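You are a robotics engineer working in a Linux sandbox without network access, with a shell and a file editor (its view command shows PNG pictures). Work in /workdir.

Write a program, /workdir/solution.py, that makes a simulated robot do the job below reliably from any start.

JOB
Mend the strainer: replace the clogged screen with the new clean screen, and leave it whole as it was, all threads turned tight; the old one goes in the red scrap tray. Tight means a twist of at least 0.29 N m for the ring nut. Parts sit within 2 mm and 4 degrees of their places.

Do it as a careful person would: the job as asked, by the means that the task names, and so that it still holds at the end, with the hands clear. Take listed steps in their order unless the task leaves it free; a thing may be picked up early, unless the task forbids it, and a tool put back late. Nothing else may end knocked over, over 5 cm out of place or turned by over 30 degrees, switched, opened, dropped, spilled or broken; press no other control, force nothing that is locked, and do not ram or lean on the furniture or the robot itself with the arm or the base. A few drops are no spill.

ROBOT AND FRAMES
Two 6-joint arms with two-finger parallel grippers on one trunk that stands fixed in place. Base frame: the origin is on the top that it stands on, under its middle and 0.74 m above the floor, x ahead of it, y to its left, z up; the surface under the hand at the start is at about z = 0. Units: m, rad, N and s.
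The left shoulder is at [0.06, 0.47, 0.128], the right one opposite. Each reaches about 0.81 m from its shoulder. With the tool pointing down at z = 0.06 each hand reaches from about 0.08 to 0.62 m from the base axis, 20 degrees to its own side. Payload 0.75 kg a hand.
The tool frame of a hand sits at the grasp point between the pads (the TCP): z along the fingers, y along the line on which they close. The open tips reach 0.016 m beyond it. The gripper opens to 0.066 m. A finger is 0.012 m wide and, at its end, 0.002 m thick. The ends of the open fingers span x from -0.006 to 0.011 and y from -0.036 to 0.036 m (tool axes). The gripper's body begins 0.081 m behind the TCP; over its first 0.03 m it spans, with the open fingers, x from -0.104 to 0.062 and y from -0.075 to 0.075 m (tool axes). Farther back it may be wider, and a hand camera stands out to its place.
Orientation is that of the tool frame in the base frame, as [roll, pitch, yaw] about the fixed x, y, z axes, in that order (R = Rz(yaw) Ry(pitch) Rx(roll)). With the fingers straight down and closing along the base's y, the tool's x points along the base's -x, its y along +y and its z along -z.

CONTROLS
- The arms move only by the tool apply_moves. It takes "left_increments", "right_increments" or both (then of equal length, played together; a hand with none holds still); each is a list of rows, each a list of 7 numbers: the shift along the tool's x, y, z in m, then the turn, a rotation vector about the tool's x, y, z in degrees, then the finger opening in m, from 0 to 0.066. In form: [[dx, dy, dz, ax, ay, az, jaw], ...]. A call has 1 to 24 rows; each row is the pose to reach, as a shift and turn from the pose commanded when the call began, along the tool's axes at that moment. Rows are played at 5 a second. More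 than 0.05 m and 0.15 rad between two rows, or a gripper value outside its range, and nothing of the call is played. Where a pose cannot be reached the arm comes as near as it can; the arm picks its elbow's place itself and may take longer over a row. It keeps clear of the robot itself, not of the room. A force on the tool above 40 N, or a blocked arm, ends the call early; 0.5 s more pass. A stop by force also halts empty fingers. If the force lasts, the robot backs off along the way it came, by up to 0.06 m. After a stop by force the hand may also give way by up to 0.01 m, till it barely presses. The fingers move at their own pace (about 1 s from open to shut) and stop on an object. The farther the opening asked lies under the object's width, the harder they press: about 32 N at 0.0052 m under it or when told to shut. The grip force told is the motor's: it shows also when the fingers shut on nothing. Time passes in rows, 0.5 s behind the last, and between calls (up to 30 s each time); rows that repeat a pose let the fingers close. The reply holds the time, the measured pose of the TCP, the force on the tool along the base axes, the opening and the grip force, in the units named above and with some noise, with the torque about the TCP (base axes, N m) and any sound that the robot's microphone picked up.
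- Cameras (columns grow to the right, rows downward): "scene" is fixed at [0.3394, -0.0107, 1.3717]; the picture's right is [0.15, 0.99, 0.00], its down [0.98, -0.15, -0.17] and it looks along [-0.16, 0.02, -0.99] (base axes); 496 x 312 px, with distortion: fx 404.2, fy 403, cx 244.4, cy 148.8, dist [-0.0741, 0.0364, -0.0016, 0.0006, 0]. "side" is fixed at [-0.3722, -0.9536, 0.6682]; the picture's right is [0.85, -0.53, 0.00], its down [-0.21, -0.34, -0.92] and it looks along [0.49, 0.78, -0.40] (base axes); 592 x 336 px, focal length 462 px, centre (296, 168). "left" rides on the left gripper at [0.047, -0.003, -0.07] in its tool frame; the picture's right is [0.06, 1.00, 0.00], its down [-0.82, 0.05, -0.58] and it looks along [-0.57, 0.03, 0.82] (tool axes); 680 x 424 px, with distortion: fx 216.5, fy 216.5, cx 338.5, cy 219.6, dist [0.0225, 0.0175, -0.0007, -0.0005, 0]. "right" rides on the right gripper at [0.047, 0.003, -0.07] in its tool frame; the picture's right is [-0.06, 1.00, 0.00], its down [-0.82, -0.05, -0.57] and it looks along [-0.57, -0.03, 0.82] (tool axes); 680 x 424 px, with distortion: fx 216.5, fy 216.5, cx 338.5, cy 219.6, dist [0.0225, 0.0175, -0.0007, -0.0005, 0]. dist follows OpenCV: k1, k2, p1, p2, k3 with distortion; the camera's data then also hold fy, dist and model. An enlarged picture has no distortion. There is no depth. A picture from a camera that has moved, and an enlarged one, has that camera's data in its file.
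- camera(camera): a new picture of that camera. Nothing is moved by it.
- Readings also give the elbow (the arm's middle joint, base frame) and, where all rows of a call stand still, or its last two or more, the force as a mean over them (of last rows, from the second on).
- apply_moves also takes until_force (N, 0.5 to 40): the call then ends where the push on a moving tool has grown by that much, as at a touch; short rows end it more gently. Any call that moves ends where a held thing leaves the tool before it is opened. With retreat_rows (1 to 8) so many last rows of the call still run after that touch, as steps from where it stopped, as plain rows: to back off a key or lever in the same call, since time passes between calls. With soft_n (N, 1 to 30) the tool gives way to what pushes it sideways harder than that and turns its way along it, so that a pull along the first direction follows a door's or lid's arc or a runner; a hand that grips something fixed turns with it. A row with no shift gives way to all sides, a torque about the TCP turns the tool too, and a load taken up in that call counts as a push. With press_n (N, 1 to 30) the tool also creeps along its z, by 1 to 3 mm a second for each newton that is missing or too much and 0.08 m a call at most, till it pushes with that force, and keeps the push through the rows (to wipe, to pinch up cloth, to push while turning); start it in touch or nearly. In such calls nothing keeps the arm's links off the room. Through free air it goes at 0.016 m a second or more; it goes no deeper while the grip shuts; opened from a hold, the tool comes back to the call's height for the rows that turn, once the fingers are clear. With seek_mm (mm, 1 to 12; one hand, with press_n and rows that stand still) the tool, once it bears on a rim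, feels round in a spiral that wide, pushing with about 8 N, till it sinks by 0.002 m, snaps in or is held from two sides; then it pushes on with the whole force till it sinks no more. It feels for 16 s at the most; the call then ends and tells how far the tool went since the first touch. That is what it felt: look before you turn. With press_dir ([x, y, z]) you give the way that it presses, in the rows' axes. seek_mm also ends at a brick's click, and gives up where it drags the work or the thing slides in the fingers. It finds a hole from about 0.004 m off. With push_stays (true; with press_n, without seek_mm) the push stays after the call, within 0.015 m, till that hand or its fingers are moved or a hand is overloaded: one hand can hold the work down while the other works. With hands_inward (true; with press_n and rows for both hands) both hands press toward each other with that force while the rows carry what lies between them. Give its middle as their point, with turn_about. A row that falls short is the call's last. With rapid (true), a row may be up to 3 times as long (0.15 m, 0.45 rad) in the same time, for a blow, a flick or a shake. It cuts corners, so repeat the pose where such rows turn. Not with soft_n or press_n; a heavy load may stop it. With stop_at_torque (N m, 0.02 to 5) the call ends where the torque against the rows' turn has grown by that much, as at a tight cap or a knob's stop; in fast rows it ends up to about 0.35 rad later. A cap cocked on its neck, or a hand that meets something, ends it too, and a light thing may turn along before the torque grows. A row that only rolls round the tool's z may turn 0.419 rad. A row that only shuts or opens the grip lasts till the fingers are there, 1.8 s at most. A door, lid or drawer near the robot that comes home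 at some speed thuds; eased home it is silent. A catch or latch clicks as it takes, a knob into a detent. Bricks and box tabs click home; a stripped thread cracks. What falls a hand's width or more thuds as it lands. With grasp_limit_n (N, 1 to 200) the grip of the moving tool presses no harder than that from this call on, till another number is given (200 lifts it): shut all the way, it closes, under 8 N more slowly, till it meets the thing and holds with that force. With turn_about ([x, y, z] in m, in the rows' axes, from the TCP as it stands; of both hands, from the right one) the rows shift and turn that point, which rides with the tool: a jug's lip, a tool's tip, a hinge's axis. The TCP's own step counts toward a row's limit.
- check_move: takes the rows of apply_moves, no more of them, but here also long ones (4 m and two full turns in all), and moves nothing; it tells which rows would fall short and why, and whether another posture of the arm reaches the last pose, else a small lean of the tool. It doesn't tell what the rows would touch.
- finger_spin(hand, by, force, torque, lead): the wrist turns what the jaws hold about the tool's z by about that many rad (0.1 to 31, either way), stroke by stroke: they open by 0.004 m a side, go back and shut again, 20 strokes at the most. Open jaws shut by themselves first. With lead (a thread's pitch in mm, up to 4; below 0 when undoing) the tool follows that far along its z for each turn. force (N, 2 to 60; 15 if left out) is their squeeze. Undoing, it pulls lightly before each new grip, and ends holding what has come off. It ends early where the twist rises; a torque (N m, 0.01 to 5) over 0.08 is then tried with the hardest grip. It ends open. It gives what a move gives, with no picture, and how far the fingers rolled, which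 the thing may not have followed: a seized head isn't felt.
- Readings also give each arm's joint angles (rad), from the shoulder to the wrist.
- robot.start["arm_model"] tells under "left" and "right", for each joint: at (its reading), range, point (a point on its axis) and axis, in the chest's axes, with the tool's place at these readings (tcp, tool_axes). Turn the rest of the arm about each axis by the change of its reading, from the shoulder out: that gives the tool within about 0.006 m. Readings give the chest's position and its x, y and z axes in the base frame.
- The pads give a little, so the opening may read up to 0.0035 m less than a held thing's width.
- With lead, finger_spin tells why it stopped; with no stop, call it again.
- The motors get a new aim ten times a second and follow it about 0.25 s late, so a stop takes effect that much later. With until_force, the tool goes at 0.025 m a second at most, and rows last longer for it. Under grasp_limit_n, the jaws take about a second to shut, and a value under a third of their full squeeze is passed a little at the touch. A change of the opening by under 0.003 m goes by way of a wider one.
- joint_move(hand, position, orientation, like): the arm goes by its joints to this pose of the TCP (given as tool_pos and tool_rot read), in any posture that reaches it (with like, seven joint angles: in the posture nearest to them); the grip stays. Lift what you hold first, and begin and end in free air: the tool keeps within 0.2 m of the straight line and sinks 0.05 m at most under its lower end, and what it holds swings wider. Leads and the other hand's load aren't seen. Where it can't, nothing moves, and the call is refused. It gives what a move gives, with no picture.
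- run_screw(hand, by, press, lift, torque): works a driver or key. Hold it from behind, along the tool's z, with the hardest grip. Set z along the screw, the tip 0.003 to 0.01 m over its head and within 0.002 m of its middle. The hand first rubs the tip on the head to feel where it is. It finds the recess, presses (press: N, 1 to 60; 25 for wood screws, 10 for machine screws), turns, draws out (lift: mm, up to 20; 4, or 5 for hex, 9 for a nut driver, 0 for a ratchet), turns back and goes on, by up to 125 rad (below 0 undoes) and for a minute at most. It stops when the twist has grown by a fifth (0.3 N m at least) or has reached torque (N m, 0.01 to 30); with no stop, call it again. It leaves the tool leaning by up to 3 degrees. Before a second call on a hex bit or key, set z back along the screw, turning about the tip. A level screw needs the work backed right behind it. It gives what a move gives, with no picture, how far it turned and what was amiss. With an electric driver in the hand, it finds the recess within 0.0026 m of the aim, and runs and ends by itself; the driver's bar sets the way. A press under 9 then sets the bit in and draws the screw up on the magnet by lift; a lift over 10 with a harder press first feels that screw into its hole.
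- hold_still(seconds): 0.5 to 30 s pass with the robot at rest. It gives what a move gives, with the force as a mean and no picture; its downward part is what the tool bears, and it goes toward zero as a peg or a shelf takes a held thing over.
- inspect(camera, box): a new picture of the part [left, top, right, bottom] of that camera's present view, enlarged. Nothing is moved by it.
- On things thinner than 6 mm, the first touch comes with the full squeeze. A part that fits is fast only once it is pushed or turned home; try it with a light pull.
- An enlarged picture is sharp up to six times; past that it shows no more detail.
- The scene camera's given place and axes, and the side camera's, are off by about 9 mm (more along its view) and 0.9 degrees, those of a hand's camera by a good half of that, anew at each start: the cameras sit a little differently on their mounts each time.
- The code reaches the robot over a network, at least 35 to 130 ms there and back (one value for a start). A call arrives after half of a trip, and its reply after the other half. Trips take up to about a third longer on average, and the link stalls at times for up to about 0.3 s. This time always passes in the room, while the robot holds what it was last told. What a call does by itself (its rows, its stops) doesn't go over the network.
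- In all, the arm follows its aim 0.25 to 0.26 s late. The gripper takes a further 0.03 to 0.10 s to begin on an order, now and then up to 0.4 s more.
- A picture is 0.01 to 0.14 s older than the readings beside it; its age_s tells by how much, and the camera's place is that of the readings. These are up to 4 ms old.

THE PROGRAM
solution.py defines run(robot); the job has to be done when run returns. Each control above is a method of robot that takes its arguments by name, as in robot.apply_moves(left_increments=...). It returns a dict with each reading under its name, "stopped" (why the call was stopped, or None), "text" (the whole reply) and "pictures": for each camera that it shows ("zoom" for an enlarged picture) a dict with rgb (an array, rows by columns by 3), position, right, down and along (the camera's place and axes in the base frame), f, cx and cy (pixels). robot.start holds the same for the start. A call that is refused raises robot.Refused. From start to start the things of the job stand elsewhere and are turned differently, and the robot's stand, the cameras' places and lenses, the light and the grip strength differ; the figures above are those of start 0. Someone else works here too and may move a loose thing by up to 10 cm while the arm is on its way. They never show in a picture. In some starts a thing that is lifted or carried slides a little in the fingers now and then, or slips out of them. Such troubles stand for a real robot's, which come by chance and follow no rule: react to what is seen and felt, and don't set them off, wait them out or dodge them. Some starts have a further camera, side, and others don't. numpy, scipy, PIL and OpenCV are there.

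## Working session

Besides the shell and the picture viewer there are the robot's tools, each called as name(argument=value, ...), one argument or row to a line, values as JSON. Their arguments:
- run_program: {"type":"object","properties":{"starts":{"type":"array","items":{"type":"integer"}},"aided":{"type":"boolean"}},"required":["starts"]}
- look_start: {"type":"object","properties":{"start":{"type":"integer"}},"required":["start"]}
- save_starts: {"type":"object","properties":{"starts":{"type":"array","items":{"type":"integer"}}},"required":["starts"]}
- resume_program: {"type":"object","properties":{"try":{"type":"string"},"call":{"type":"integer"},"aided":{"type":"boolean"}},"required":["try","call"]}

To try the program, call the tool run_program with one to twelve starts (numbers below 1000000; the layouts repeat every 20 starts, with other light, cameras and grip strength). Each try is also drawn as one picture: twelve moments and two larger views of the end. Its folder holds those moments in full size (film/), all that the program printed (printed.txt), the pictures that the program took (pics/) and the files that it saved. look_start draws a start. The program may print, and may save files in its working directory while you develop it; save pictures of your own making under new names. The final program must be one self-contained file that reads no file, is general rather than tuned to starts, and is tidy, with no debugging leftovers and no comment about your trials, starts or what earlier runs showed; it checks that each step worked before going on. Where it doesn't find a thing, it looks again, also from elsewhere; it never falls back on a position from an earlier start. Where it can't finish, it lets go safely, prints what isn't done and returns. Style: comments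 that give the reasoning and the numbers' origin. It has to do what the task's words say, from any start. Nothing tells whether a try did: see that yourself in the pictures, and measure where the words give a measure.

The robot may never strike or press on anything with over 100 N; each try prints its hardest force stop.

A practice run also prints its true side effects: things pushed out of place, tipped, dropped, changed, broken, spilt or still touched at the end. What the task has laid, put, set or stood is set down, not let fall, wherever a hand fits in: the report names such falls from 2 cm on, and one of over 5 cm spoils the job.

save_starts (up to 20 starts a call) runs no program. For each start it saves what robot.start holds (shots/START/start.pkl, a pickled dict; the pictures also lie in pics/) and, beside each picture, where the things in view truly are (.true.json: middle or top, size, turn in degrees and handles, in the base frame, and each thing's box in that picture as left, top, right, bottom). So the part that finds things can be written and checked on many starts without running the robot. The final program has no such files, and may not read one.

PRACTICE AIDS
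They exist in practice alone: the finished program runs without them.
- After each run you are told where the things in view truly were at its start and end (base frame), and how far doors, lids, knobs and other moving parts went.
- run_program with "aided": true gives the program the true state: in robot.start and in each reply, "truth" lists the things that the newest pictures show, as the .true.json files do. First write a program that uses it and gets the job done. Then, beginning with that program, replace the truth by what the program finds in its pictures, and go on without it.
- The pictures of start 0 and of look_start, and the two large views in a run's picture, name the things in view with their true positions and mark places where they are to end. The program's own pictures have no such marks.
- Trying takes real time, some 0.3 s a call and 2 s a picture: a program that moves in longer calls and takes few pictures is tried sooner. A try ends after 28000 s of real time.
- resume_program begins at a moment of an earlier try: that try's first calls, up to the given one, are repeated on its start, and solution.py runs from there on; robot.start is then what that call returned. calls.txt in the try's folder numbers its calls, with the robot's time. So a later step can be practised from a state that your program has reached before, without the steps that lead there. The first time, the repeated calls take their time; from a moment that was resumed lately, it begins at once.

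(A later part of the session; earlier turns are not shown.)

```bash
cd /workdir && cat src/c_room.py; cat dev.py drop.py plan.py; awk '/FORCED/{p=1} p' runs/031_start11/trace.txt | grep -v "lag \|==" | cut -c1-190 | tail -40
```

```text
# ---------------------------------------------------------------- free space

STRAINER = "strainer"
# Points on the outside of the hand's body (tool frame), from the robot's description.
BODY = np.array([[x, side * y, z] for x, y in ((62, 30), (40, 75), (-40, 75), (-104, 30))
                 for side in (-1, 1) for z in (-81, -125)]) * MM


def finger_points(width):
    """Points on the outer faces of the two fingers, which flare toward the body."""
    return np.array([[3 * MM, side * (width / 2 + y * MM), z * MM]
                     for y, z in ((2, 14), (11, -5), (25, -35), (40, -60)) for side in (-1, 1)])


class Room:
    """What stands on the bench. All counts as solid until a camera has seen bare bench through it."""

    STEP = 0.01
    CORNER = np.array([-0.2, -0.6, 0.0])

    def __init__(self):
        self.cells = self.CORNER + self.STEP * np.stack(np.mgrid[:90, :120, :32], -1)
        self.solid = self.cells[..., 2] < 0.275         # nothing on the bench is higher than the leaflet
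        self.posts = {}                                 # known things, as posts: x, y, radius, height
        self.field = None

    def carve(self, view):
        pixels = view.project(self.cells)
        clear = view.shows(pixels) & (view.depth(self.cells) > 0.05) & (sample(bare_bench(view), pixels) > 0.9)
        self.solid &= ~np.logical_or.accumulate(clear, axis=2)
        self.field = None

    def note(self, name, pose, posts):
        """Replace what the cameras left standing there by the thing's known shape."""
        self.posts[name] = np.array([[*apply(pose, offset)[:2], radius, height] for offset, radius, height in posts])
        for x, y, radius, _ in self.posts[name]:
            self.solid[norm(self.cells[:, :, 0, :2] - [x, y]) < radius + 0.02] = False
        self.field = None

    def note_thing(self, thing, pose):
        if thing is TRAY:
            posts = [([x, y, 0], 0.04, 0.035) for x in (-0.035, 0.035) for y in (-0.025, 0.025)]
        elif lean(pose) < 20 * DEG:
            posts = [([0, 0, 0], thing.radius, pose[2, 3] + thing.top)]
        else:
            posts = [([0, 0, z], thing.radius, apply(pose, [0, 0, z])[2] + thing.radius)
                     for z in np.linspace(-thing.half, thing.top, 3)]
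        self.note(thing.name, pose, posts)

    def map_gaps(self, points):
        """How far the points are from what the cameras left standing; negative inside it."""
        if self.field is None:
            inside, outside = map(ndimage.distance_transform_edt, (self.solid, ~self.solid))
            self.field = self.STEP * np.where(self.solid, 0.5 - inside, outside - 0.5)
        index = np.moveaxis((points - self.CORNER) / self.STEP, -1, 0)
        return ndimage.map_coordinates(self.field, index, order=1, mode="nearest")

    def is_built_up(self, place):
        """Whether something tall stands there. A part that shows there is a print on the leaflet."""
        return STRAINER in self.posts and self.map_gaps(np.array([[*place, 0.13]]))[0] < -0.01

    def known_gaps(self, points, without=()):
        """How far the points are from the known things; negative inside one."""
        gaps = np.ones(points.shape[:-1])
        for x, y, radius, height in [post for name in self.posts if name not in without for post in self.posts[name]]:
            beside, above = norm(points[..., :2] - [x, y]) - radius, points[..., 2] - height
            gaps = np.minimum(gaps, np.where((beside > 0) & (above > 0), np.hypot(beside, above),
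                                             np.maximum(beside, above)))
        return gaps

    def crowding(self, poses, slim, without=(), floor=-1.0):
        """Two costs for each tool pose: how far the body and the slim points (fingers, load) cut into their margins.

        The first is for the map, which errs on the safe side: it takes the leaning leaflet for a wall.
        The second is for the known things and the bench, where a cut is real and so weighs far more.
        """
        margins = np.r_[np.full(len(BODY), 0.03), np.full(len(slim), 0.018)]
        floors = np.r_[np.zeros(len(BODY)), np.full(len(slim), floor)]
        points = np.array([apply(pose, np.vstack([BODY, slim])) for pose in poses])
        gaps = self.map_gaps(points), np.minimum(self.known_gaps(points, without), points[..., 2] - floors)
        return (np.maximum(0, 1 - np.array(gaps) / margins) ** 2).sum(2) * [[1], [30]]


import pickle,time,inspect as _insp
np.set_printoptions(precision=1,suppress=True,linewidth=200)
STATE=dict(truth={},t=0,n=0);OUT=open('trace.txt','w')
def note(*a):
    OUT.write(' '.join(['%.0f #%d'%(STATE['t'],STATE['n'])]+[str(x) for x in a])+'\n'); OUT.flush()
_print=print
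def print(*a,**k):
    note('PRINT',*a); STATE['p']=STATE.get('p',0)+1
    if STATE['p']<5 or not a[0].startswith('Try'): _print(*a,**k)
KNOWN=('time','left','right','chest','stopped','text','pictures','truth')
class Spy:
    def __init__(s,r): s.r=r; s.start=r.start; s.Refused=r.Refused; s.see(r.start)
    def see(s,rep):
        STATE['t']=rep.get('time',STATE['t'])
        if rep.get('truth'): STATE['truth']={t['name']:t for t in rep['truth']}
        if rep.get('stopped'): note('STOP',rep['stopped'])
        if 'out of reach' in rep.get('text',''): note('STOP SHORT',[l for l in rep['text'].split('\n') if 'out of reach' in l])
        extra={k:v for k,v in rep.items() if not k.startswith(KNOWN) and k not in('arm_model','taken','stops so far') and ' times;' not in k}
        if extra: note('EXTRA',str(extra)[:300])
    def __getattr__(s,n):
        f=getattr(s.r,n)
        def g(**k):
            rep=f(**k); STATE['n']+=1; s.see(rep); return rep
        return g
TN={'clean screen':'clean screen','clogged screen':'clogged screen','bowl with its nut':'ring nut','scrap tray':'scrap tray'}
def tru(thing):
    t=STATE['truth'].get(TN[thing.name]); return '' if t is None else ('true',np.array(t['centre'])*1000,t.get('tilt'))
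def store(tag,view,**k):
    ok,png=cv2.imencode('.png',view.rgb); pic={a:b for a,b in view.picture.items() if a!='rgb'}
    e=dict(tag=tag,png=png,picture=pic,pose=view.pose,white=view.bench_colour,fingers=view.fingers,truth=STATE['truth'],n=STATE['n'],plate=STATE.get('job') and STATE['job'].plate,**k)
    with open('log.pkl','ab') as f: pickle.dump(e,f)
    STATE['k']=STATE.get('k',-1)+1; return STATE['k']
_near,_recognise,_refine,_search,_cand=fit_near,recognise,refine_plate,search_plate,candidates
def fit_near(view,thing,pose,spread,reach,pivot=None):
    p,b=r=_near(view,thing,pose,spread,reach,pivot); STATE['b']=b
    if b>MISFIT: p=None
    if _insp.currentframe().f_back.f_back.f_code.co_name!='recognise':
        k=store('track',view,thing=thing.name,points=thing.points,pivot=pivot,start=pose,spread=spread,reach=reach,result=p,badness=b)
        note('[%d]'%k,'track' if pivot is None else 'hold' if spread is IN_HAND else 'pivot' if spread is PIVOTED else 'slid',thing.name[:7],*(('NONE',) if p is None else ('d',difference(p,pose)[:3]*1000,difference(p,pose)[3:]/DEG,'at',p[:3,3]*1000)),'bad %.2f'%b,*tru(thing))
    return r
def recognise(view,thing,near,floor=0.0,leaning=False):
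    STATE['b']=9; p=_recognise(view,thing,near,floor,leaning); k=store('recognise',view,floor=floor,leaning=leaning,thing=thing.name,near=near,result=p)
    note('[%d] recog'%k,thing.name[:7],*(('NONE',) if p is None else (p[:3,3]*1000,round(float(lean(p)/DEG)))),'bad %.2f'%STATE['b'],*tru(thing)); return p
def refine_plate(view,plate,spread,reach=3*MM):
    p,n=_refine(view,plate,spread,reach)
    if _insp.currentframe().f_back.f_code.co_name=='sight': note('   sight',n,difference(p,plate)[:3]*1000,difference(p,plate)[3:]/DEG,'[%d]'%store('search',view,place=plate[:2,3],result=plate) if n<3 else '')
    return p,n
_overlap=overlap
def overlap(view,thing,pose,hidden):
    r=_overlap(view,thing,pose,hidden); k=store('track',view,thing=thing.name,points=thing.points,pivot=None,start=pose,spread=STAYING,reach=.01,result=None); note('[%d] overlap %.2f'%(k,r),pose[:3,3]*1000,*tru(thing)); return r
def search_plate(view,place):
    p=_search(view,place); k=store('search',view,place=place,result=p); note('[%d] search'%k,place*1000,'NONE' if p is None else p[:3,3]*1000); return p
def candidates(view,thing):
    c=_cand(view,thing); k=store('cand',view,thing=thing.name,result=c); note('[%d] cand'%k,thing.name[:7],(np.array(c[:3])*1000).round().tolist(),*tru(thing)); return c
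def _wrap(cls,name,after=None):
    f=getattr(cls,name); static=isinstance(_insp.getattr_static(cls,name),staticmethod)
    def g(self,*a,**k):
        if cls is Job: STATE['job']=self
        if after is None: note('==',name)
        r=f(*a,**k) if static else f(self,*a,**k)
        if after: after(self,r,*a)
        return r
    setattr(cls,name,g)
def pose_s(p): return '%s yaw %.0f pitch %.0f'%(p[:3,3]*1000,np.arctan2(p[0,1],p[1,1])/-DEG,lean(p)/DEG)
for n in('survey','take_cover_off','scrap_clogged','seat_clean','put_cover_on','screw_on','unscrew','recover','clear_away'):
    if hasattr(Job,n): _wrap(Job,n)
_wrap(Job,'travel',lambda j,r,arm,g:note('travel',arm.side,pose_s(g),'miss',difference(g,arm.pose)[:3]*1000))
_wrap(Job,'stroke_range',lambda j,r:note('range',np.array(r)/DEG))
_wrap(Job,'lower',lambda j,r,arm,g:note('lower short %.1f'%(r*1000),'miss',difference(g,arm.pose@arm.held)[:2]*1000))
_wrap(Job,'wind_up',lambda j,r,l:note('wind_up',l,r,'turns %.2f'%j.turns_on))
_wrap(Job,'calibrate',lambda j,r,arm:note('calib',arm.side,len(arm.sightings),arm.calibration[:6]/DEG,arm.calibration[6:]*1000,j.plate[:3,3]*1000,'mount',difference(arm.mount,arm.told_mount)[:3]*1000))
_wrap(Arm,'set_jaw',lambda a,r,w:note('jaw',a.side,pose_s(a.pose),'w %.1f'%(a.width*1000),a.reply[a.side+'_grip_force']))
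_wrap(Arm,'settle',lambda a,r,g,*x:note('   settle',difference(g,a.pose)[:3]*1000))
_wrap(Job,'check_clean',lambda j,r,arm,l:0)
_med=np.median
def sample_spy(f):
    def g(image,pixels):
        r=f(image,pixels)
        if _insp.currentframe().f_back.f_code.co_name=='check_clean': note('ring',np.percentile(r,[10,50,90])*100)
        return r
    return g
sample=sample_spy(sample)
_mv=Arm.move
def mv(a,g,pace=.025,blind=False):
    _mv(a,g,pace,blind)
    if blind: note('      lag %.1f z %.1f'%((a.pose[2,3]-a.aimed[2,3])*1000,a.pose[2,3]*1000),a.reply[a.side+'_wrist_force'])
Arm.move=mv
_play=Arm.play; PL=[]
def play(a,path,blind=False,band=FRICTION_BAND,**o):
    q0,aim0=a.q,a.aim; r=_play(a,path,blind,band,**o) if band is not FRICTION_BAND else _play(a,path,blind,**o)
    PL.append(dict(side=a.side,q0=q0,aim0=aim0,path=np.array(path),q=a.q,aim=a.aim,blind=blind,band=band,stop=r,load=a.load and a.load.name,jaw=a.jaw,n=STATE['n'])); return r
Arm.play=play
_run=run
def run(robot):
    t=time.process_time()
    try: _run(Spy(robot))
    finally:
        j=STATE.get('job'); note('cpu',time.process_time()-t)
        pickle.dump(PL,open('play.pkl','wb'))
        if j: pickle.dump(dict(solid=np.packbits(j.room.solid),posts=j.room.posts),open('room.pkl','wb'))


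# dev harness: forced drops and slides.  PLAN[layout] = {step: (kind, amount)}
import sys as _sys
LAY={0:(.196,-.054),1:(.11,-.044),2:(.103,.044),3:(.189,-.199),4:(.155,-.116),5:(.117,-.081),6:(.278,-.011),7:(.15,-.126),8:(.099,-.02),9:(.047,.092),10:(.322,.081),11:(.174,-.014),12:(.145,-.005),13:(.136,-.089),14:(.072,.088),15:(.24,.136),16:(.185,-.058),17:(.214,.049),18:(.208,-.108),19:(.211,-.177)}
def callers():
    f=_sys._getframe(1); n=[]
    while f: n.append(f.f_code.co_name); f=f.f_back
    return n
def due(kinds):
    if 'plan' not in STATE:
        if 'clean screen' not in STATE['truth']: return None
        c=np.array(STATE['truth']['clean screen']['centre'][:2]); lay=min(LAY,key=lambda k:norm(c-LAY[k]))
        STATE['plan']=dict(PLAN.get(lay,{})); note('PLAN',lay,STATE['plan'])
    c=callers()
    for step,(kind,x) in list(STATE['plan'].items()):
        if step in c and kind in kinds and (kind in c or kind=='slide'):
            del STATE['plan'][step]; note('FORCED',step,kind,x); return kind,x
def _am(s,**k):
    j=STATE.get('job'); key=[n for n in k if n.endswith('_increments')][0]
    arm=j and [a for a in j.arms if key.startswith(a.side)][0]
    d=due(('lift','travel','lower')) if arm and arm.load else due(())
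    def call(**k):
        rep=s.r.apply_moves(**k); STATE['n']+=1; s.see(rep); return rep
    if not d: return call(**k)
    rows=[list(r) for r in k[key]]; i=int(d[1]*(len(rows)-2)); rows=rows[:i+4]
    for r in rows[i:]: r[6]=min(OPEN,arm.load.width+0.012)
    call(**{key:rows}); rep=dict(call(**{key:[[0]*7]*2})); rep['stopped']='the held thing left the tool'
    return rep
Spy.apply_moves=_am
_sj=Arm.set_jaw; _pick=Job.pick
def sj(a,w,**o):
    if w==0 and 'pick' in callers():
        d=due(('slide',))
        if d: STATE['slid']=d[1]; a.settle(raised(a.pose,d[1]))
    return _sj(a,w,**o)
Arm.set_jaw=sj
def pick(j,thing,goals):
    a=_pick(j,thing,goals); s=STATE.pop('slid',0)
    if s: a.gripped=a.held=inverse(a.pose)@raised(a.pose@a.held,s)
    return a
Job.pick=pick
PLAN={7:dict(scrap_clogged=('travel',.15),seat_clean=('travel',.8)),
4:dict(scrap_clogged=('travel',.1),seat_clean=('travel',.2)),
19:dict(scrap_clogged=('travel',.4),seat_clean=('travel',.3)),
0:dict(scrap_clogged=('travel',.05),seat_clean=('travel',.9)),
5:dict(scrap_clogged=('travel',.2),seat_clean=('travel',.7)),
9:dict(scrap_clogged=('travel',.3),seat_clean=('travel',.6)),
11:dict(scrap_clogged=('travel',.1),seat_clean=('travel',.85)),
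18:dict(scrap_clogged=('travel',.12),seat_clean=('travel',.75)),
}
def _skip(j): note('SKIP cover'); j.tight=True
Job.put_cover_on=_skip
424 #230 [61] recog clean s [203.4 -53.4  15.1] 90 bad 0.35 true [193. -57.  15.] 90
429 #231 travel left [203.4 -53.4  80. ] yaw -174 pitch 0 miss [-1.1 -1.2  1.7]
429 #232 [62] track clean s d [ 2.7  2.6 -1.5] [ 0.  -0.1  0.9] at [206.1 -50.8  13.6] bad 0.09 true [193. -57.  15.] 90
431 #233    settle [0.3 1.  0.2]
431 #234 [63] track clean s d [-0.   0.2  0.5] [-0.   0.  -0.1] at [206.1 -50.6  14.1] bad 0.04 true [193. -57.  15.] 90
433 #235    settle [ 0.4 -0.   0. ]
433 #236 [64] track clean s d [0.4 0.3 0.1] [ 0. -0.  0.] at [206.5 -50.3  14.2] bad 0.02 true [193. -57.  15.] 90
433 #236    settle [0.8 0.3 0. ]
436 #237 jaw left [205.8 -50.7  20.1] yaw -173 pitch 0 w 30.0 29.1
438 #239 [65] hold clean s d [-0.1 -0.2 -0.6] [ 0.  -0.  -0.1] at [ 0.7 -0.2  5.2] bad 0.02 true [193. -57.  41.] 90
438 #239 PRINT Trying again: the left arm cannot put the clean screen down as it is held.
445 #243 STOP SHORT ["left hand out of reach, approached as far as the arm can: row 7 (row 7: the arm would meet the robot's body; short by 0.009 m and 0.017 rad)"]
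445 #243 PRINT Trying again: the left arm was stopped: it would meet the robot itself.
450 #246 STOP SHORT ["left hand out of reach, approached as far as the arm can: row 3 (row 3: the arm would meet the robot's body; short by 0.016 m and 0.052 rad)"]
450 #246 PRINT Trying again: the left arm was stopped: it would meet the robot itself.
454 #249 STOP SHORT ["left hand out of reach, approached as far as the arm can: row 2 (row 2: the arm would meet the robot's body; short by 0.013 m and 0.07 rad)"]
454 #249 PRINT Trying again: the left arm was stopped: it would meet the robot itself.
458 #252 STOP SHORT ["left hand out of reach, approached as far as the arm can: row 2 (row 2: the arm would meet the robot's body; short by 0.004 m and 0.017 rad)"]
458 #252 PRINT Trying again: the left arm was stopped: it would meet the robot itself.
462 #255 STOP SHORT ["left hand out of reach, approached as far as the arm can: row 2 (row 2: the arm would meet the robot's body; short by 0.024 m and 0.07 rad)"]
462 #255 PRINT Trying again: the left arm was stopped: it would meet the robot itself.
466 #258 STOP SHORT ["left hand out of reach, approached as far as the arm can: row 2 (row 2: the arm would meet the robot's body; short by 0.03 m and 0.017 rad)"]
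466 #258 PRINT Trying again: the left arm was stopped: it would meet the robot itself.
470 #261 STOP SHORT ["left hand out of reach, approached as far as the arm can: row 2 (row 2: the arm would meet the robot's body; short by 0.009 m and 0.087 rad)"]
470 #261 PRINT Trying again: the left arm was stopped: it would meet the robot itself.
474 #264 STOP SHORT ["left hand out of reach, approached as far as the arm can: row 2 (row 2: the arm would meet the robot's body; short by 0.019 m and 0.087 rad)"]
474 #264 PRINT Trying again: the left arm was stopped: it would meet the robot itself.
478 #267 STOP SHORT ["left hand out of reach, approached as far as the arm can: row 2 (row 2: the arm would meet the robot's body; short by 0.015 m and 0.087 rad)"]
478 #267 PRINT Trying again: the left arm was stopped: it would meet the robot itself.
482 #270 STOP SHORT ["left hand out of reach, approached as far as the arm can: row 2 (row 2: the arm would meet the robot's body; short by 0.011 m and 0.087 rad)"]
482 #270 PRINT Trying again: the left arm was stopped: it would meet the robot itself.
486 #273 STOP SHORT ["left hand out of reach, approached as far as the arm can: row 2 (row 2: the arm would meet the robot's body; short by 0.013 m and 0.087 rad)"]
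486 #273 PRINT Trying again: the left arm was stopped: it would meet the robot itself.
489 #275 PRINT Trying again: the left arm cannot put the clean screen down as it is held.
491 #277 PRINT Trying again: the left arm cannot put the clean screen down as it is held.
491 #277 PRINT Stopped, as too many mishaps. Not done: the clean screen is not known to be seated; the ring nut has not been tightened on it.
494 #279 PRINT The hands are not yet clear: the left arm cannot put the clean screen down as it is held.
496 #281 PRINT The hands are not yet clear: the left arm cannot put the clean screen down as it is held.
499 #283 PRINT The hands are not yet clear: the left arm cannot put the clean screen down as it is held.
499 #283 cpu 51.08255223
```

```bash
cd /workdir && cat src/a_geometry.py src/b_b_parts.py
```

```text
from functools import cached_property
from itertools import product

import cv2
import numpy as np
from scipy import ndimage
from scipy.optimize import least_squares
from scipy.spatial.transform import Rotation

MM = 0.001
DEG = np.pi / 180
UP = np.array([0.0, 0.0, 1.0])
FINGERS_DOWN = np.diag([-1.0, 1.0, -1.0])


class Failed(Exception):
    """A step that could not be done; the text says what is missing."""


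class Mishap(Failed):
    """A slip, a bump or a miss, after which the step is worth another go."""


# ---------------------------------------------------------------- geometry

def rotation(vector):
    return cv2.Rodrigues(np.asarray(vector, float))[0]


def rotation_vector(matrix):
    return Rotation.from_matrix(matrix).as_rotvec()


def frame(position=(0, 0, 0), axes=np.eye(3)):
    """A pose as a 4 x 4 matrix."""
    pose = np.eye(4)
    pose[:3, :3], pose[:3, 3] = axes, position
    return pose


def inverse(pose):
    return frame(-pose[:3, :3].T @ pose[:3, 3], pose[:3, :3].T)


def apply(pose, points):
    return np.asarray(points, float) @ pose[:3, :3].T + pose[:3, 3]


def nudged(pose, change):
    """The pose shifted by change[:3] and turned about its own origin by change[3:], in outer axes."""
    return frame(pose[:3, 3] + change[:3], rotation(change[3:]) @ pose[:3, :3])


def difference(goal, pose):
    """The change that nudges pose into goal."""
    return np.r_[goal[:3, 3] - pose[:3, 3], rotation_vector(goal[:3, :3] @ pose[:3, :3].T)]


def raised(pose, height):
    return frame(pose[:3, 3] + height * UP, pose[:3, :3])


def at_height(pose, z):
    return raised(pose, z - pose[2, 3])


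def downward(place, z, yaw, pitch=0.0):
    """A tool pose with the fingers down. The camera looks toward the heading yaw; pitch tips the fingers that way."""
    return frame([place[0], place[1], z], rotation(yaw * UP) @ rotation([0, -pitch, 0]) @ FINGERS_DOWN)


def upright(place, z, yaw=0.0):
    return frame([place[0], place[1], z], rotation(yaw * UP))


def tipped(pose, angle):
    """The pose turned about its own y axis."""
    return pose @ frame(axes=rotation([0, angle, 0]))


def spun(pose, angle):
    """The pose turned on the spot about the vertical."""
    return nudged(pose, np.r_[0, 0, 0, angle * UP])


def lean(pose):
    """The angle between the pose's z axis and the vertical, whichever end is up."""
    return np.arccos(min(1.0, abs(pose[2, 2])))


def apart(pose, other):
    return norm(pose[:2, 3] - other[:2, 3])


def around(pose, half, heights):
    """The corners of a box about this pose."""
    return apply(pose, [[x, y, z] for x in (-half[0], half[0]) for y in (-half[1], half[1]) for z in heights])


def heading(angle):
    return np.array([np.cos(angle), np.sin(angle)])


def wrapped(angle):
    return (angle + np.pi) % (2 * np.pi) - np.pi


def norm(vectors):
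    return np.linalg.norm(vectors, axis=-1)


class View:
    """A picture, its lens and the camera's pose (x right, y down, z along)."""

    def __init__(self, picture, pose=None, bench_colour=None, fingers=()):
        self.picture, self.bench_colour = picture, bench_colour
        self.fingers = fingers              # outlines of what the hand's own fingers cover, in pixels
        self.rgb = np.ascontiguousarray(picture["rgb"])
        self.size = np.array(self.rgb.shape[1::-1])
        self.focal = np.array([picture["f"], picture.get("fy", picture["f"])])
        self.centre = np.array([picture["cx"], picture["cy"]])
        self.dist = np.array(picture.get("dist", np.zeros(5)), float)
        if pose is None:
            u, _, vt = np.linalg.svd(np.column_stack([picture[k] for k in ("right", "down", "along")]))
            pose = frame(picture["position"], u @ vt)
        self.pose = pose
        self.eye = pose[:3, 3]

    def posed(self, pose):
        return View(self.picture, pose, self.bench_colour, self.fingers)

    def depth(self, points):
        return (np.asarray(points, float) - self.eye) @ self.pose[:3, 2]

    def scale(self, pose):
        """The size of a pixel (m) at the distance of this pose."""
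        return self.depth(pose[:3, 3]) / self.focal[0]

    def project(self, points):
        local = (np.asarray(points, float) - self.eye) @ self.pose[:3, :3]
        depth = np.maximum(local[..., 2], 1e-3)
        x, y = local[..., 0] / depth, local[..., 1] / depth
        if self.dist.any():
            k1, k2, p1, p2, k3 = self.dist
            r2 = np.minimum(x * x + y * y, 4.0)     # the lens formula holds only inside the picture
            k = 1 + r2 * (k1 + r2 * (k2 + r2 * k3))
            x, y = (x * k + 2 * p1 * x * y + p2 * (r2 + 2 * x * x),
                    y * k + 2 * p2 * x * y + p1 * (r2 + 2 * y * y))
        return np.stack([x, y], -1) * self.focal + self.centre

    def on_level(self, pixels, z):
        """Where the rays through these pixels meet the height z."""
        flat = ((np.asarray(pixels, float) - self.centre) / self.focal).reshape(-1, 1, 2)
        flat = cv2.undistortPoints(flat, np.eye(3), self.dist).reshape(-1, 2)
        rays = np.c_[flat, np.ones(len(flat))] @ self.pose[:3, :3].T
        points = self.eye + rays * ((z - self.eye[2]) / np.minimum(rays[:, 2:], -1e-3))
        return points.reshape(np.shape(pixels)[:-1] + (3,))

    def shows(self, pixels, margin=3):
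        return np.all((pixels > margin) & (pixels < self.size - 1 - margin), axis=-1)

    def hides(self, pixels, outlines):
        """Which pixels lie outside the picture, behind a finger or within one of these outlines."""
        covered = [any(cv2.pointPolygonTest(outline, (float(x), float(y)), True) > -3
                       for outline in (*self.fingers, *outlines)) for x, y in pixels]
        return np.array(covered) | ~self.shows(pixels)

    @cached_property
    def tints(self):
        """Lightness, redness and blueness as logarithms, all zero for the bench: free of the colour cast."""
        logs = np.log(cv2.GaussianBlur(self.rgb / self.bench_colour, (0, 0), 1) + 0.05).astype(np.float32)
        return logs.mean(2), logs[..., 0] - logs[..., 1], logs[..., 2] - logs[..., 1]

    def grey(self):
        return cv2.cvtColor(self.rgb, cv2.COLOR_RGB2GRAY).astype(np.float32)

    def flattened(self, image, plane, half, step):
        """The image redrawn on a square grid in the plane's x (rows) and y (columns)."""
        ticks = np.arange(-round(half / step), round(half / step) + 1) * step
        x, y = np.meshgrid(ticks, ticks, indexing="ij")
        pixels = self.project(apply(plane, np.stack([x, y, 0 * x], -1))).astype(np.float32)
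        return cv2.remap(image, pixels[..., 0], pixels[..., 1], cv2.INTER_CUBIC,
                         borderMode=cv2.BORDER_REPLICATE), ticks


def sample(image, pixels):
    """The image's values between pixels; any shape of pixels, one or more channels."""
    flat = np.asarray(pixels, np.float32).reshape(-1, 2)
    padded = np.resize(flat, (-(-len(flat) // 256) * 256, 2)).reshape(-1, 256, 2)
    values = cv2.remap(image, padded, None, cv2.INTER_LINEAR, borderMode=cv2.BORDER_REPLICATE)
    return values.reshape((-1,) + image.shape[2:])[:len(flat)].reshape(np.shape(pixels)[:-1] + image.shape[2:])


def peak_shift(before, peak, after):
    """Where a parabola through three samples peaks, from the middle one."""
    return 0.5 * (before - after) / np.minimum(before - 2 * peak + after, -1e-9)



# ---------------------------------------------------------------- the bench and the loose things

DIRECTIONS = heading(np.arange(48) * 7.5 * DEG)


def near_bench(view):
    """The pixels of the stretch of bench just in front of the robot, which is mostly bare."""
    x, y = np.meshgrid(np.arange(-0.1, 0.22, 0.005), np.arange(-0.33, 0.33, 0.005))
    pixels = view.project(np.stack([x, y, 0 * x], -1))
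    return pixels[view.shows(pixels)].round().astype(int)


def bench_colour(view):
    """The bench's colour to this camera. Most of a picture is grey or white, which tells the cast."""
    logs = np.log(cv2.GaussianBlur(view.rgb, (0, 0), 1) + 1.0)
    bright, hues = logs.mean(2) > np.log(60), logs - logs.mean(2, keepdims=True)
    plain = bright & (norm(hues - np.median(hues[bright], axis=0)) < 0.07)
    columns, rows = near_bench(view).T
    samples = view.rgb[rows, columns][plain[rows, columns]]
    return np.median(samples if len(samples) > 30 else view.rgb[plain], axis=0) + 1.0


def bare_bench(view):
    """A mask of the bench: the smooth, colourless area that runs on from the robot's foot."""
    light, red, blue = view.tints
    slope = np.hypot(cv2.Sobel(light, -1, 1, 0), cv2.Sobel(light, -1, 0, 1)) / 8
    plain = (slope < 0.02) & (abs(red) < 0.08) & (abs(blue) < 0.1) & (light > -0.55) & (light < 0.4)
    count, labels = cv2.connectedComponents(cv2.erode(plain.astype(np.uint8), np.ones((3, 3))), connectivity=4)
    columns, rows = near_bench(view).T
    votes = np.bincount(labels[rows, columns], minlength=count)
    votes[0] = 0
    return (votes > max(100, 0.2 * votes.max()))[labels].astype(np.float32)


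# How strongly each pixel has a thing's colour; 1 is about halfway from grey to the full colour.
def yellow(view):
    _, red, blue = view.tints
    return -blue / 0.55 * (abs(red) < 0.02 - 0.38 * blue)     # its red is 0.1 to 0.3 of this; brass has 0.5


def brown(view):
    light, red, blue = view.tints
    mirrored = 0.22 * ((scarlet(view) > 1).mean() > 0.1)     # in the tray it takes on some of its red
    hue = (red > 0.1 * blue) & (red < mirrored - 1.3 * blue)
    return (red - blue) / 0.27 * (hue & (blue < -0.1) & (blue > -0.75) & (light < -0.05))


def golden(view):
    """The clean screen's yellow and the barbs' brass: brown in the shade, but here and there too bright for it."""
    light, red, blue = view.tints
    return -blue / 0.35 * ((light > blue) & (red < -blue))


def royal_blue(view):
    _, red, blue = view.tints
    return blue / 0.26 * (red < -0.3 * blue)


def scarlet(view):
    _, red, blue = view.tints
    return red / 0.6 * (blue > -0.4 * red)


def prism(radius, low, high, stretch=(0, 0)):
    """Points on the two rims of a cylinder; stretched, of a box with rounded corners."""
    ring = heading((np.arange(60) + 0.5) * 6 * DEG).T
    return np.vstack([np.c_[radius * ring + np.sign(ring) * stretch, np.full(60, z)] for z in (low, high)]) * MM


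class Thing:
    """A loose thing, known by its colour and by the points that span its outline about its middle."""

    def __init__(self, name, colour, points, width=None, grip=0.0, core=None, thin=False, unlike=None):
        self.name, self.colour, self.points = name, colour, points
        self.unlike = unlike        # a colour that it lacks, and that things easily taken for it have
        self.thin = thin            # the colour lies on thin rims, which show faintly and in pieces
        self.radius, self.half = norm(points[:, :2]).max(), points[:, 2].max()
        self.width = width          # what the jaws read on it
        self.grip = grip            # how far above the middle it is gripped
        self.core = core            # points that span a part of it which hides some of the outline
        self.top = self.half if core is None else core[:, 2].max()

    def rests(self, place, floor=0.0):
        """The ways it can rest at place, leaving aside its turn about the vertical."""
        poses = [upright(place, floor + self.half)]
        if self.half > self.radius:
            poses += [tipped(upright(place, floor + self.radius), angle * DEG) for angle in (-90, 90)]
        return poses


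# Sizes as measured on the parts. The clear bowl is hard to see, so it goes by the blue nut that
# hangs on its flange: the two are carried together as the cover, gripped 14 mm under the bowl's top.
CLEAN = Thing("clean screen", yellow, prism(16, -28, 28), width=30.3 * MM, grip=6 * MM, thin=True)
CLOGGED = Thing("clogged screen", brown, prism(16, -28, 28), width=30.3 * MM, grip=6 * MM, unlike=golden)
COVER = Thing("bowl with its nut", royal_blue, prism(29.4, -8, 9), width=42.3 * MM, grip=40 * MM,
              core=prism(23, 9, 54))
TRAY = Thing("scrap tray", scarlet, prism(7, -17.5, 17.5, stretch=(58, 48)))

# How far a pose may be off in a fit (m and rad): for a thing that rests somewhere on the bench, one
# that leans on something, one that was just seen, and one in the fingers (tool axes): as gripped,
# pivoted about the closing axis by a touch, or slid down.
RESTING = np.r_[0.05, 0.05, 2 * MM, 0.7 * DEG, 0.7 * DEG, 1.0]
LEANING = np.r_[0.05, 0.05, 0.02, 0.4, 0.4, 0.4]
STAYING = np.r_[8 * MM, 8 * MM, 2.5 * MM, 1 * DEG, 1 * DEG, 0.2]
IN_HAND = np.r_[2 * MM, 1 * MM, 5 * MM, 1 * DEG, 1 * DEG, 1 * DEG]
PIVOTED = np.r_[1.5 * MM, 1 * MM, 5 * MM, 1.5 * DEG, 10 * DEG, 1 * DEG]
SLID = np.r_[5 * MM, 1 * MM, 8 * MM, 1.5 * DEG, 4 * DEG, 1 * DEG]
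MISFIT = 0.5        # the badness from which a fit is rejected; a clear view gives under 0.15


def patches(view, thing, least, gap):
    """The outer points of each patch of the thing's colour, largest first; gap pixels are bridged."""
    mask = cv2.morphologyEx((thing.colour(view) > least).astype(np.uint8), cv2.MORPH_OPEN, np.ones((2, 2)))
    count, labels = cv2.connectedComponents(cv2.dilate(mask, np.ones((gap, gap))))
    labels *= mask
    areas = np.bincount(labels.ravel(), minlength=count)
    return [cv2.convexHull(np.argwhere(labels == k)[:, ::-1].astype(np.float32))[:, 0]
            for k in 1 + np.argsort(-areas[1:])[:20] if areas[k] >= 6]


def candidates(view, thing):
    """Places in a whole picture where the thing may be, best first.

    The leaflet shows the same parts in print, so a patch counts by how much bench lies around it.
    """
    bench, found = bare_bench(view), []
    for hull in patches(view, thing, 0.55, 5):
        middle, reach = cv2.minEnclosingCircle(hull)
        place = view.on_level(middle, 0.035)
        size = reach * view.scale(frame(place)) / np.hypot(thing.radius, thing.half)
        pixels = view.project(place * [1, 1, 0] + np.c_[DIRECTIONS.T, np.zeros(48)] * (thing.radius + 0.05))
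        share = (sample(bench, pixels) * view.shows(pixels)).mean()
        if 0.25 < size < 1.8 and share > 0.08 and norm(place[:2] - [0.15, 0]) < 0.55:
            found.append((share * min(size, 0.7), place[:2]))
    return [place for _, place in sorted(found, key=lambda entry: -entry[0])]


def silhouette(view, points):
    return cv2.convexHull(np.clip(view.project(points), -5000, 5000).astype(np.float32))


def fit_outline(view, hull, thing, pose, spread, pivot=None):
    """The pose at which the thing spans this convex outline, and how badly it does (0 to 1).

    The outline is compared by how far it extends in each of 48 directions, which needs no
    matching of points. Directions that end at a hidden point are left out. spread tells how far
    the pose may be off in the axes of pivot (m and rad), by default about the thing's own middle.
    """
    pivot = frame(pose[:3, 3]) if pivot is None else pivot
    local = inverse(pivot) @ pose

    def placed(x):
        return pivot @ frame(x[:3], rotation(x[3:])) @ local

    def misses(x):
        return ((view.project(apply(placed(x), thing.points)) @ DIRECTIONS).max(0) - seen)[usable] * scale / tolerance
    seen, scale = (hull @ DIRECTIONS).max(0) + 0.5, view.scale(pose)
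    fine, change = max(0.5 * MM, 0.025 * thing.radius, 1.2 * scale), np.zeros(6)
    for tolerance in (16 * fine, 4 * fine, fine):
        pixels = view.project(apply(placed(change), thing.points))
        cores = [] if thing.core is None else [silhouette(view, apply(placed(change), thing.core))]
        usable = ~view.hides(pixels[(pixels @ DIRECTIONS).argmax(0)], cores)
        # Neighbouring directions share their errors, so each counts half.
        change = least_squares(lambda x: np.r_[np.arctan(misses(x)) * tolerance / fine / 2, x / spread], change,
                               x_scale=spread, max_nfev=25).x
    if usable.sum() < 14 or abs(change / spread).max() > 6:
        return pose, 1.0
    return placed(change), np.minimum(misses(change) ** 2 / 4, 1).mean() + 0.01 * norm(change / spread)


def fit_near(view, thing, pose, spread, reach, pivot=None):
    """Like fit_outline, for what has the thing's colour within reach (m) of the given pose."""
    scale, strength = view.scale(pose), thing.colour(view)
    edge = np.clip(cv2.dilate(strength, np.ones((9, 9))) / 2, 0.7, 1) if thing.thin else 1
    coloured, least = (strength > edge).astype(np.uint8), 0.005 if thing.thin else 0.04
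    for finger in view.fingers:         # they mirror the colours of what they hold
        cv2.fillConvexPoly(coloured, finger.astype(np.int32), 0)
    seen = pose
    for margin in (reach, 2.5 * MM):
        outline = silhouette(view, apply(seen, thing.points)).astype(np.int32)
        near = cv2.fillConvexPoly(np.zeros_like(coloured), outline, 1)
        cv2.polylines(near, [outline], True, 1, int(np.clip(2 * margin / scale, 1, 1000)))
        _, labels, stats, _ = cv2.connectedComponentsWithStats(coloured * near)
        areas = np.r_[0, stats[1:, cv2.CC_STAT_AREA]]
        if areas.max() * scale ** 2 < (8 * MM) ** 2:
            return pose, 1.0
        hull = cv2.convexHull(np.argwhere((areas > least * areas.max())[labels])[:, ::-1].astype(np.float32))[:, 0]
        seen, badness = fit_outline(view, hull, thing, pose, spread, pivot)
    mistaken = thing.unlike is not None and (thing.unlike(view)[near > 0] > 1).mean() > 0.06
    return seen, 1.0 if mistaken else badness


def track(view, thing, pose, spread, reach):
    """The pose of a thing that is within reach of the given one, or None if it does not show there."""
    seen, badness = fit_near(view, thing, pose, spread, reach)
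    return seen if badness < MISFIT else None


def overlap(view, thing, pose, hidden):
    """How well the thing's colour fills its outline at pose (0 to 1), but for these hidden outlines."""
    def filled(outlines):
        mask = np.zeros(view.rgb.shape[:2], np.uint8)
        for outline in outlines:
            cv2.fillConvexPoly(mask, outline.astype(np.int32), 1)
        return mask > 0
    visible, coloured = ~filled([*view.fingers, *hidden]), thing.colour(view) > 1
    expected = filled([silhouette(view, apply(pose, thing.points))])
    return (visible & coloured & expected).sum() / max(1, (visible & (coloured | expected)).sum())


def recognise(view, thing, near, floor=0.0, leaning=False):
    """The pose of the thing if this picture shows it near that place, else None.

    It rests at the height floor, or with leaning lies at any slant about there.
    """
    fits, spread = [], LEANING if leaning else RESTING
    for hull in patches(view, thing, 1.0, 7)[:5]:
        middle, reach = cv2.minEnclosingCircle(hull)
        place = view.on_level(middle, floor + thing.half)
        if 0.6 < reach * view.scale(frame(place)) / thing.radius < 3.2 and norm(place[:2] - near) < 0.06:
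            poses = thing.rests(place, floor)[:2]
            if leaning:
                poses = [tipped(poses[0], angle * DEG) for angle in (0, -30, 30, -65, 65)]
            fits += [fit_outline(view, hull, thing, spun(pose, yaw * DEG), spread)
                     for pose in poses for yaw in ((0, 45, 90, 135) if lean(pose) or thing is TRAY else (0,))]
    return track(view, thing, min(fits, key=lambda fit: fit[1])[0], spread, 5 * MM) if fits else None
```

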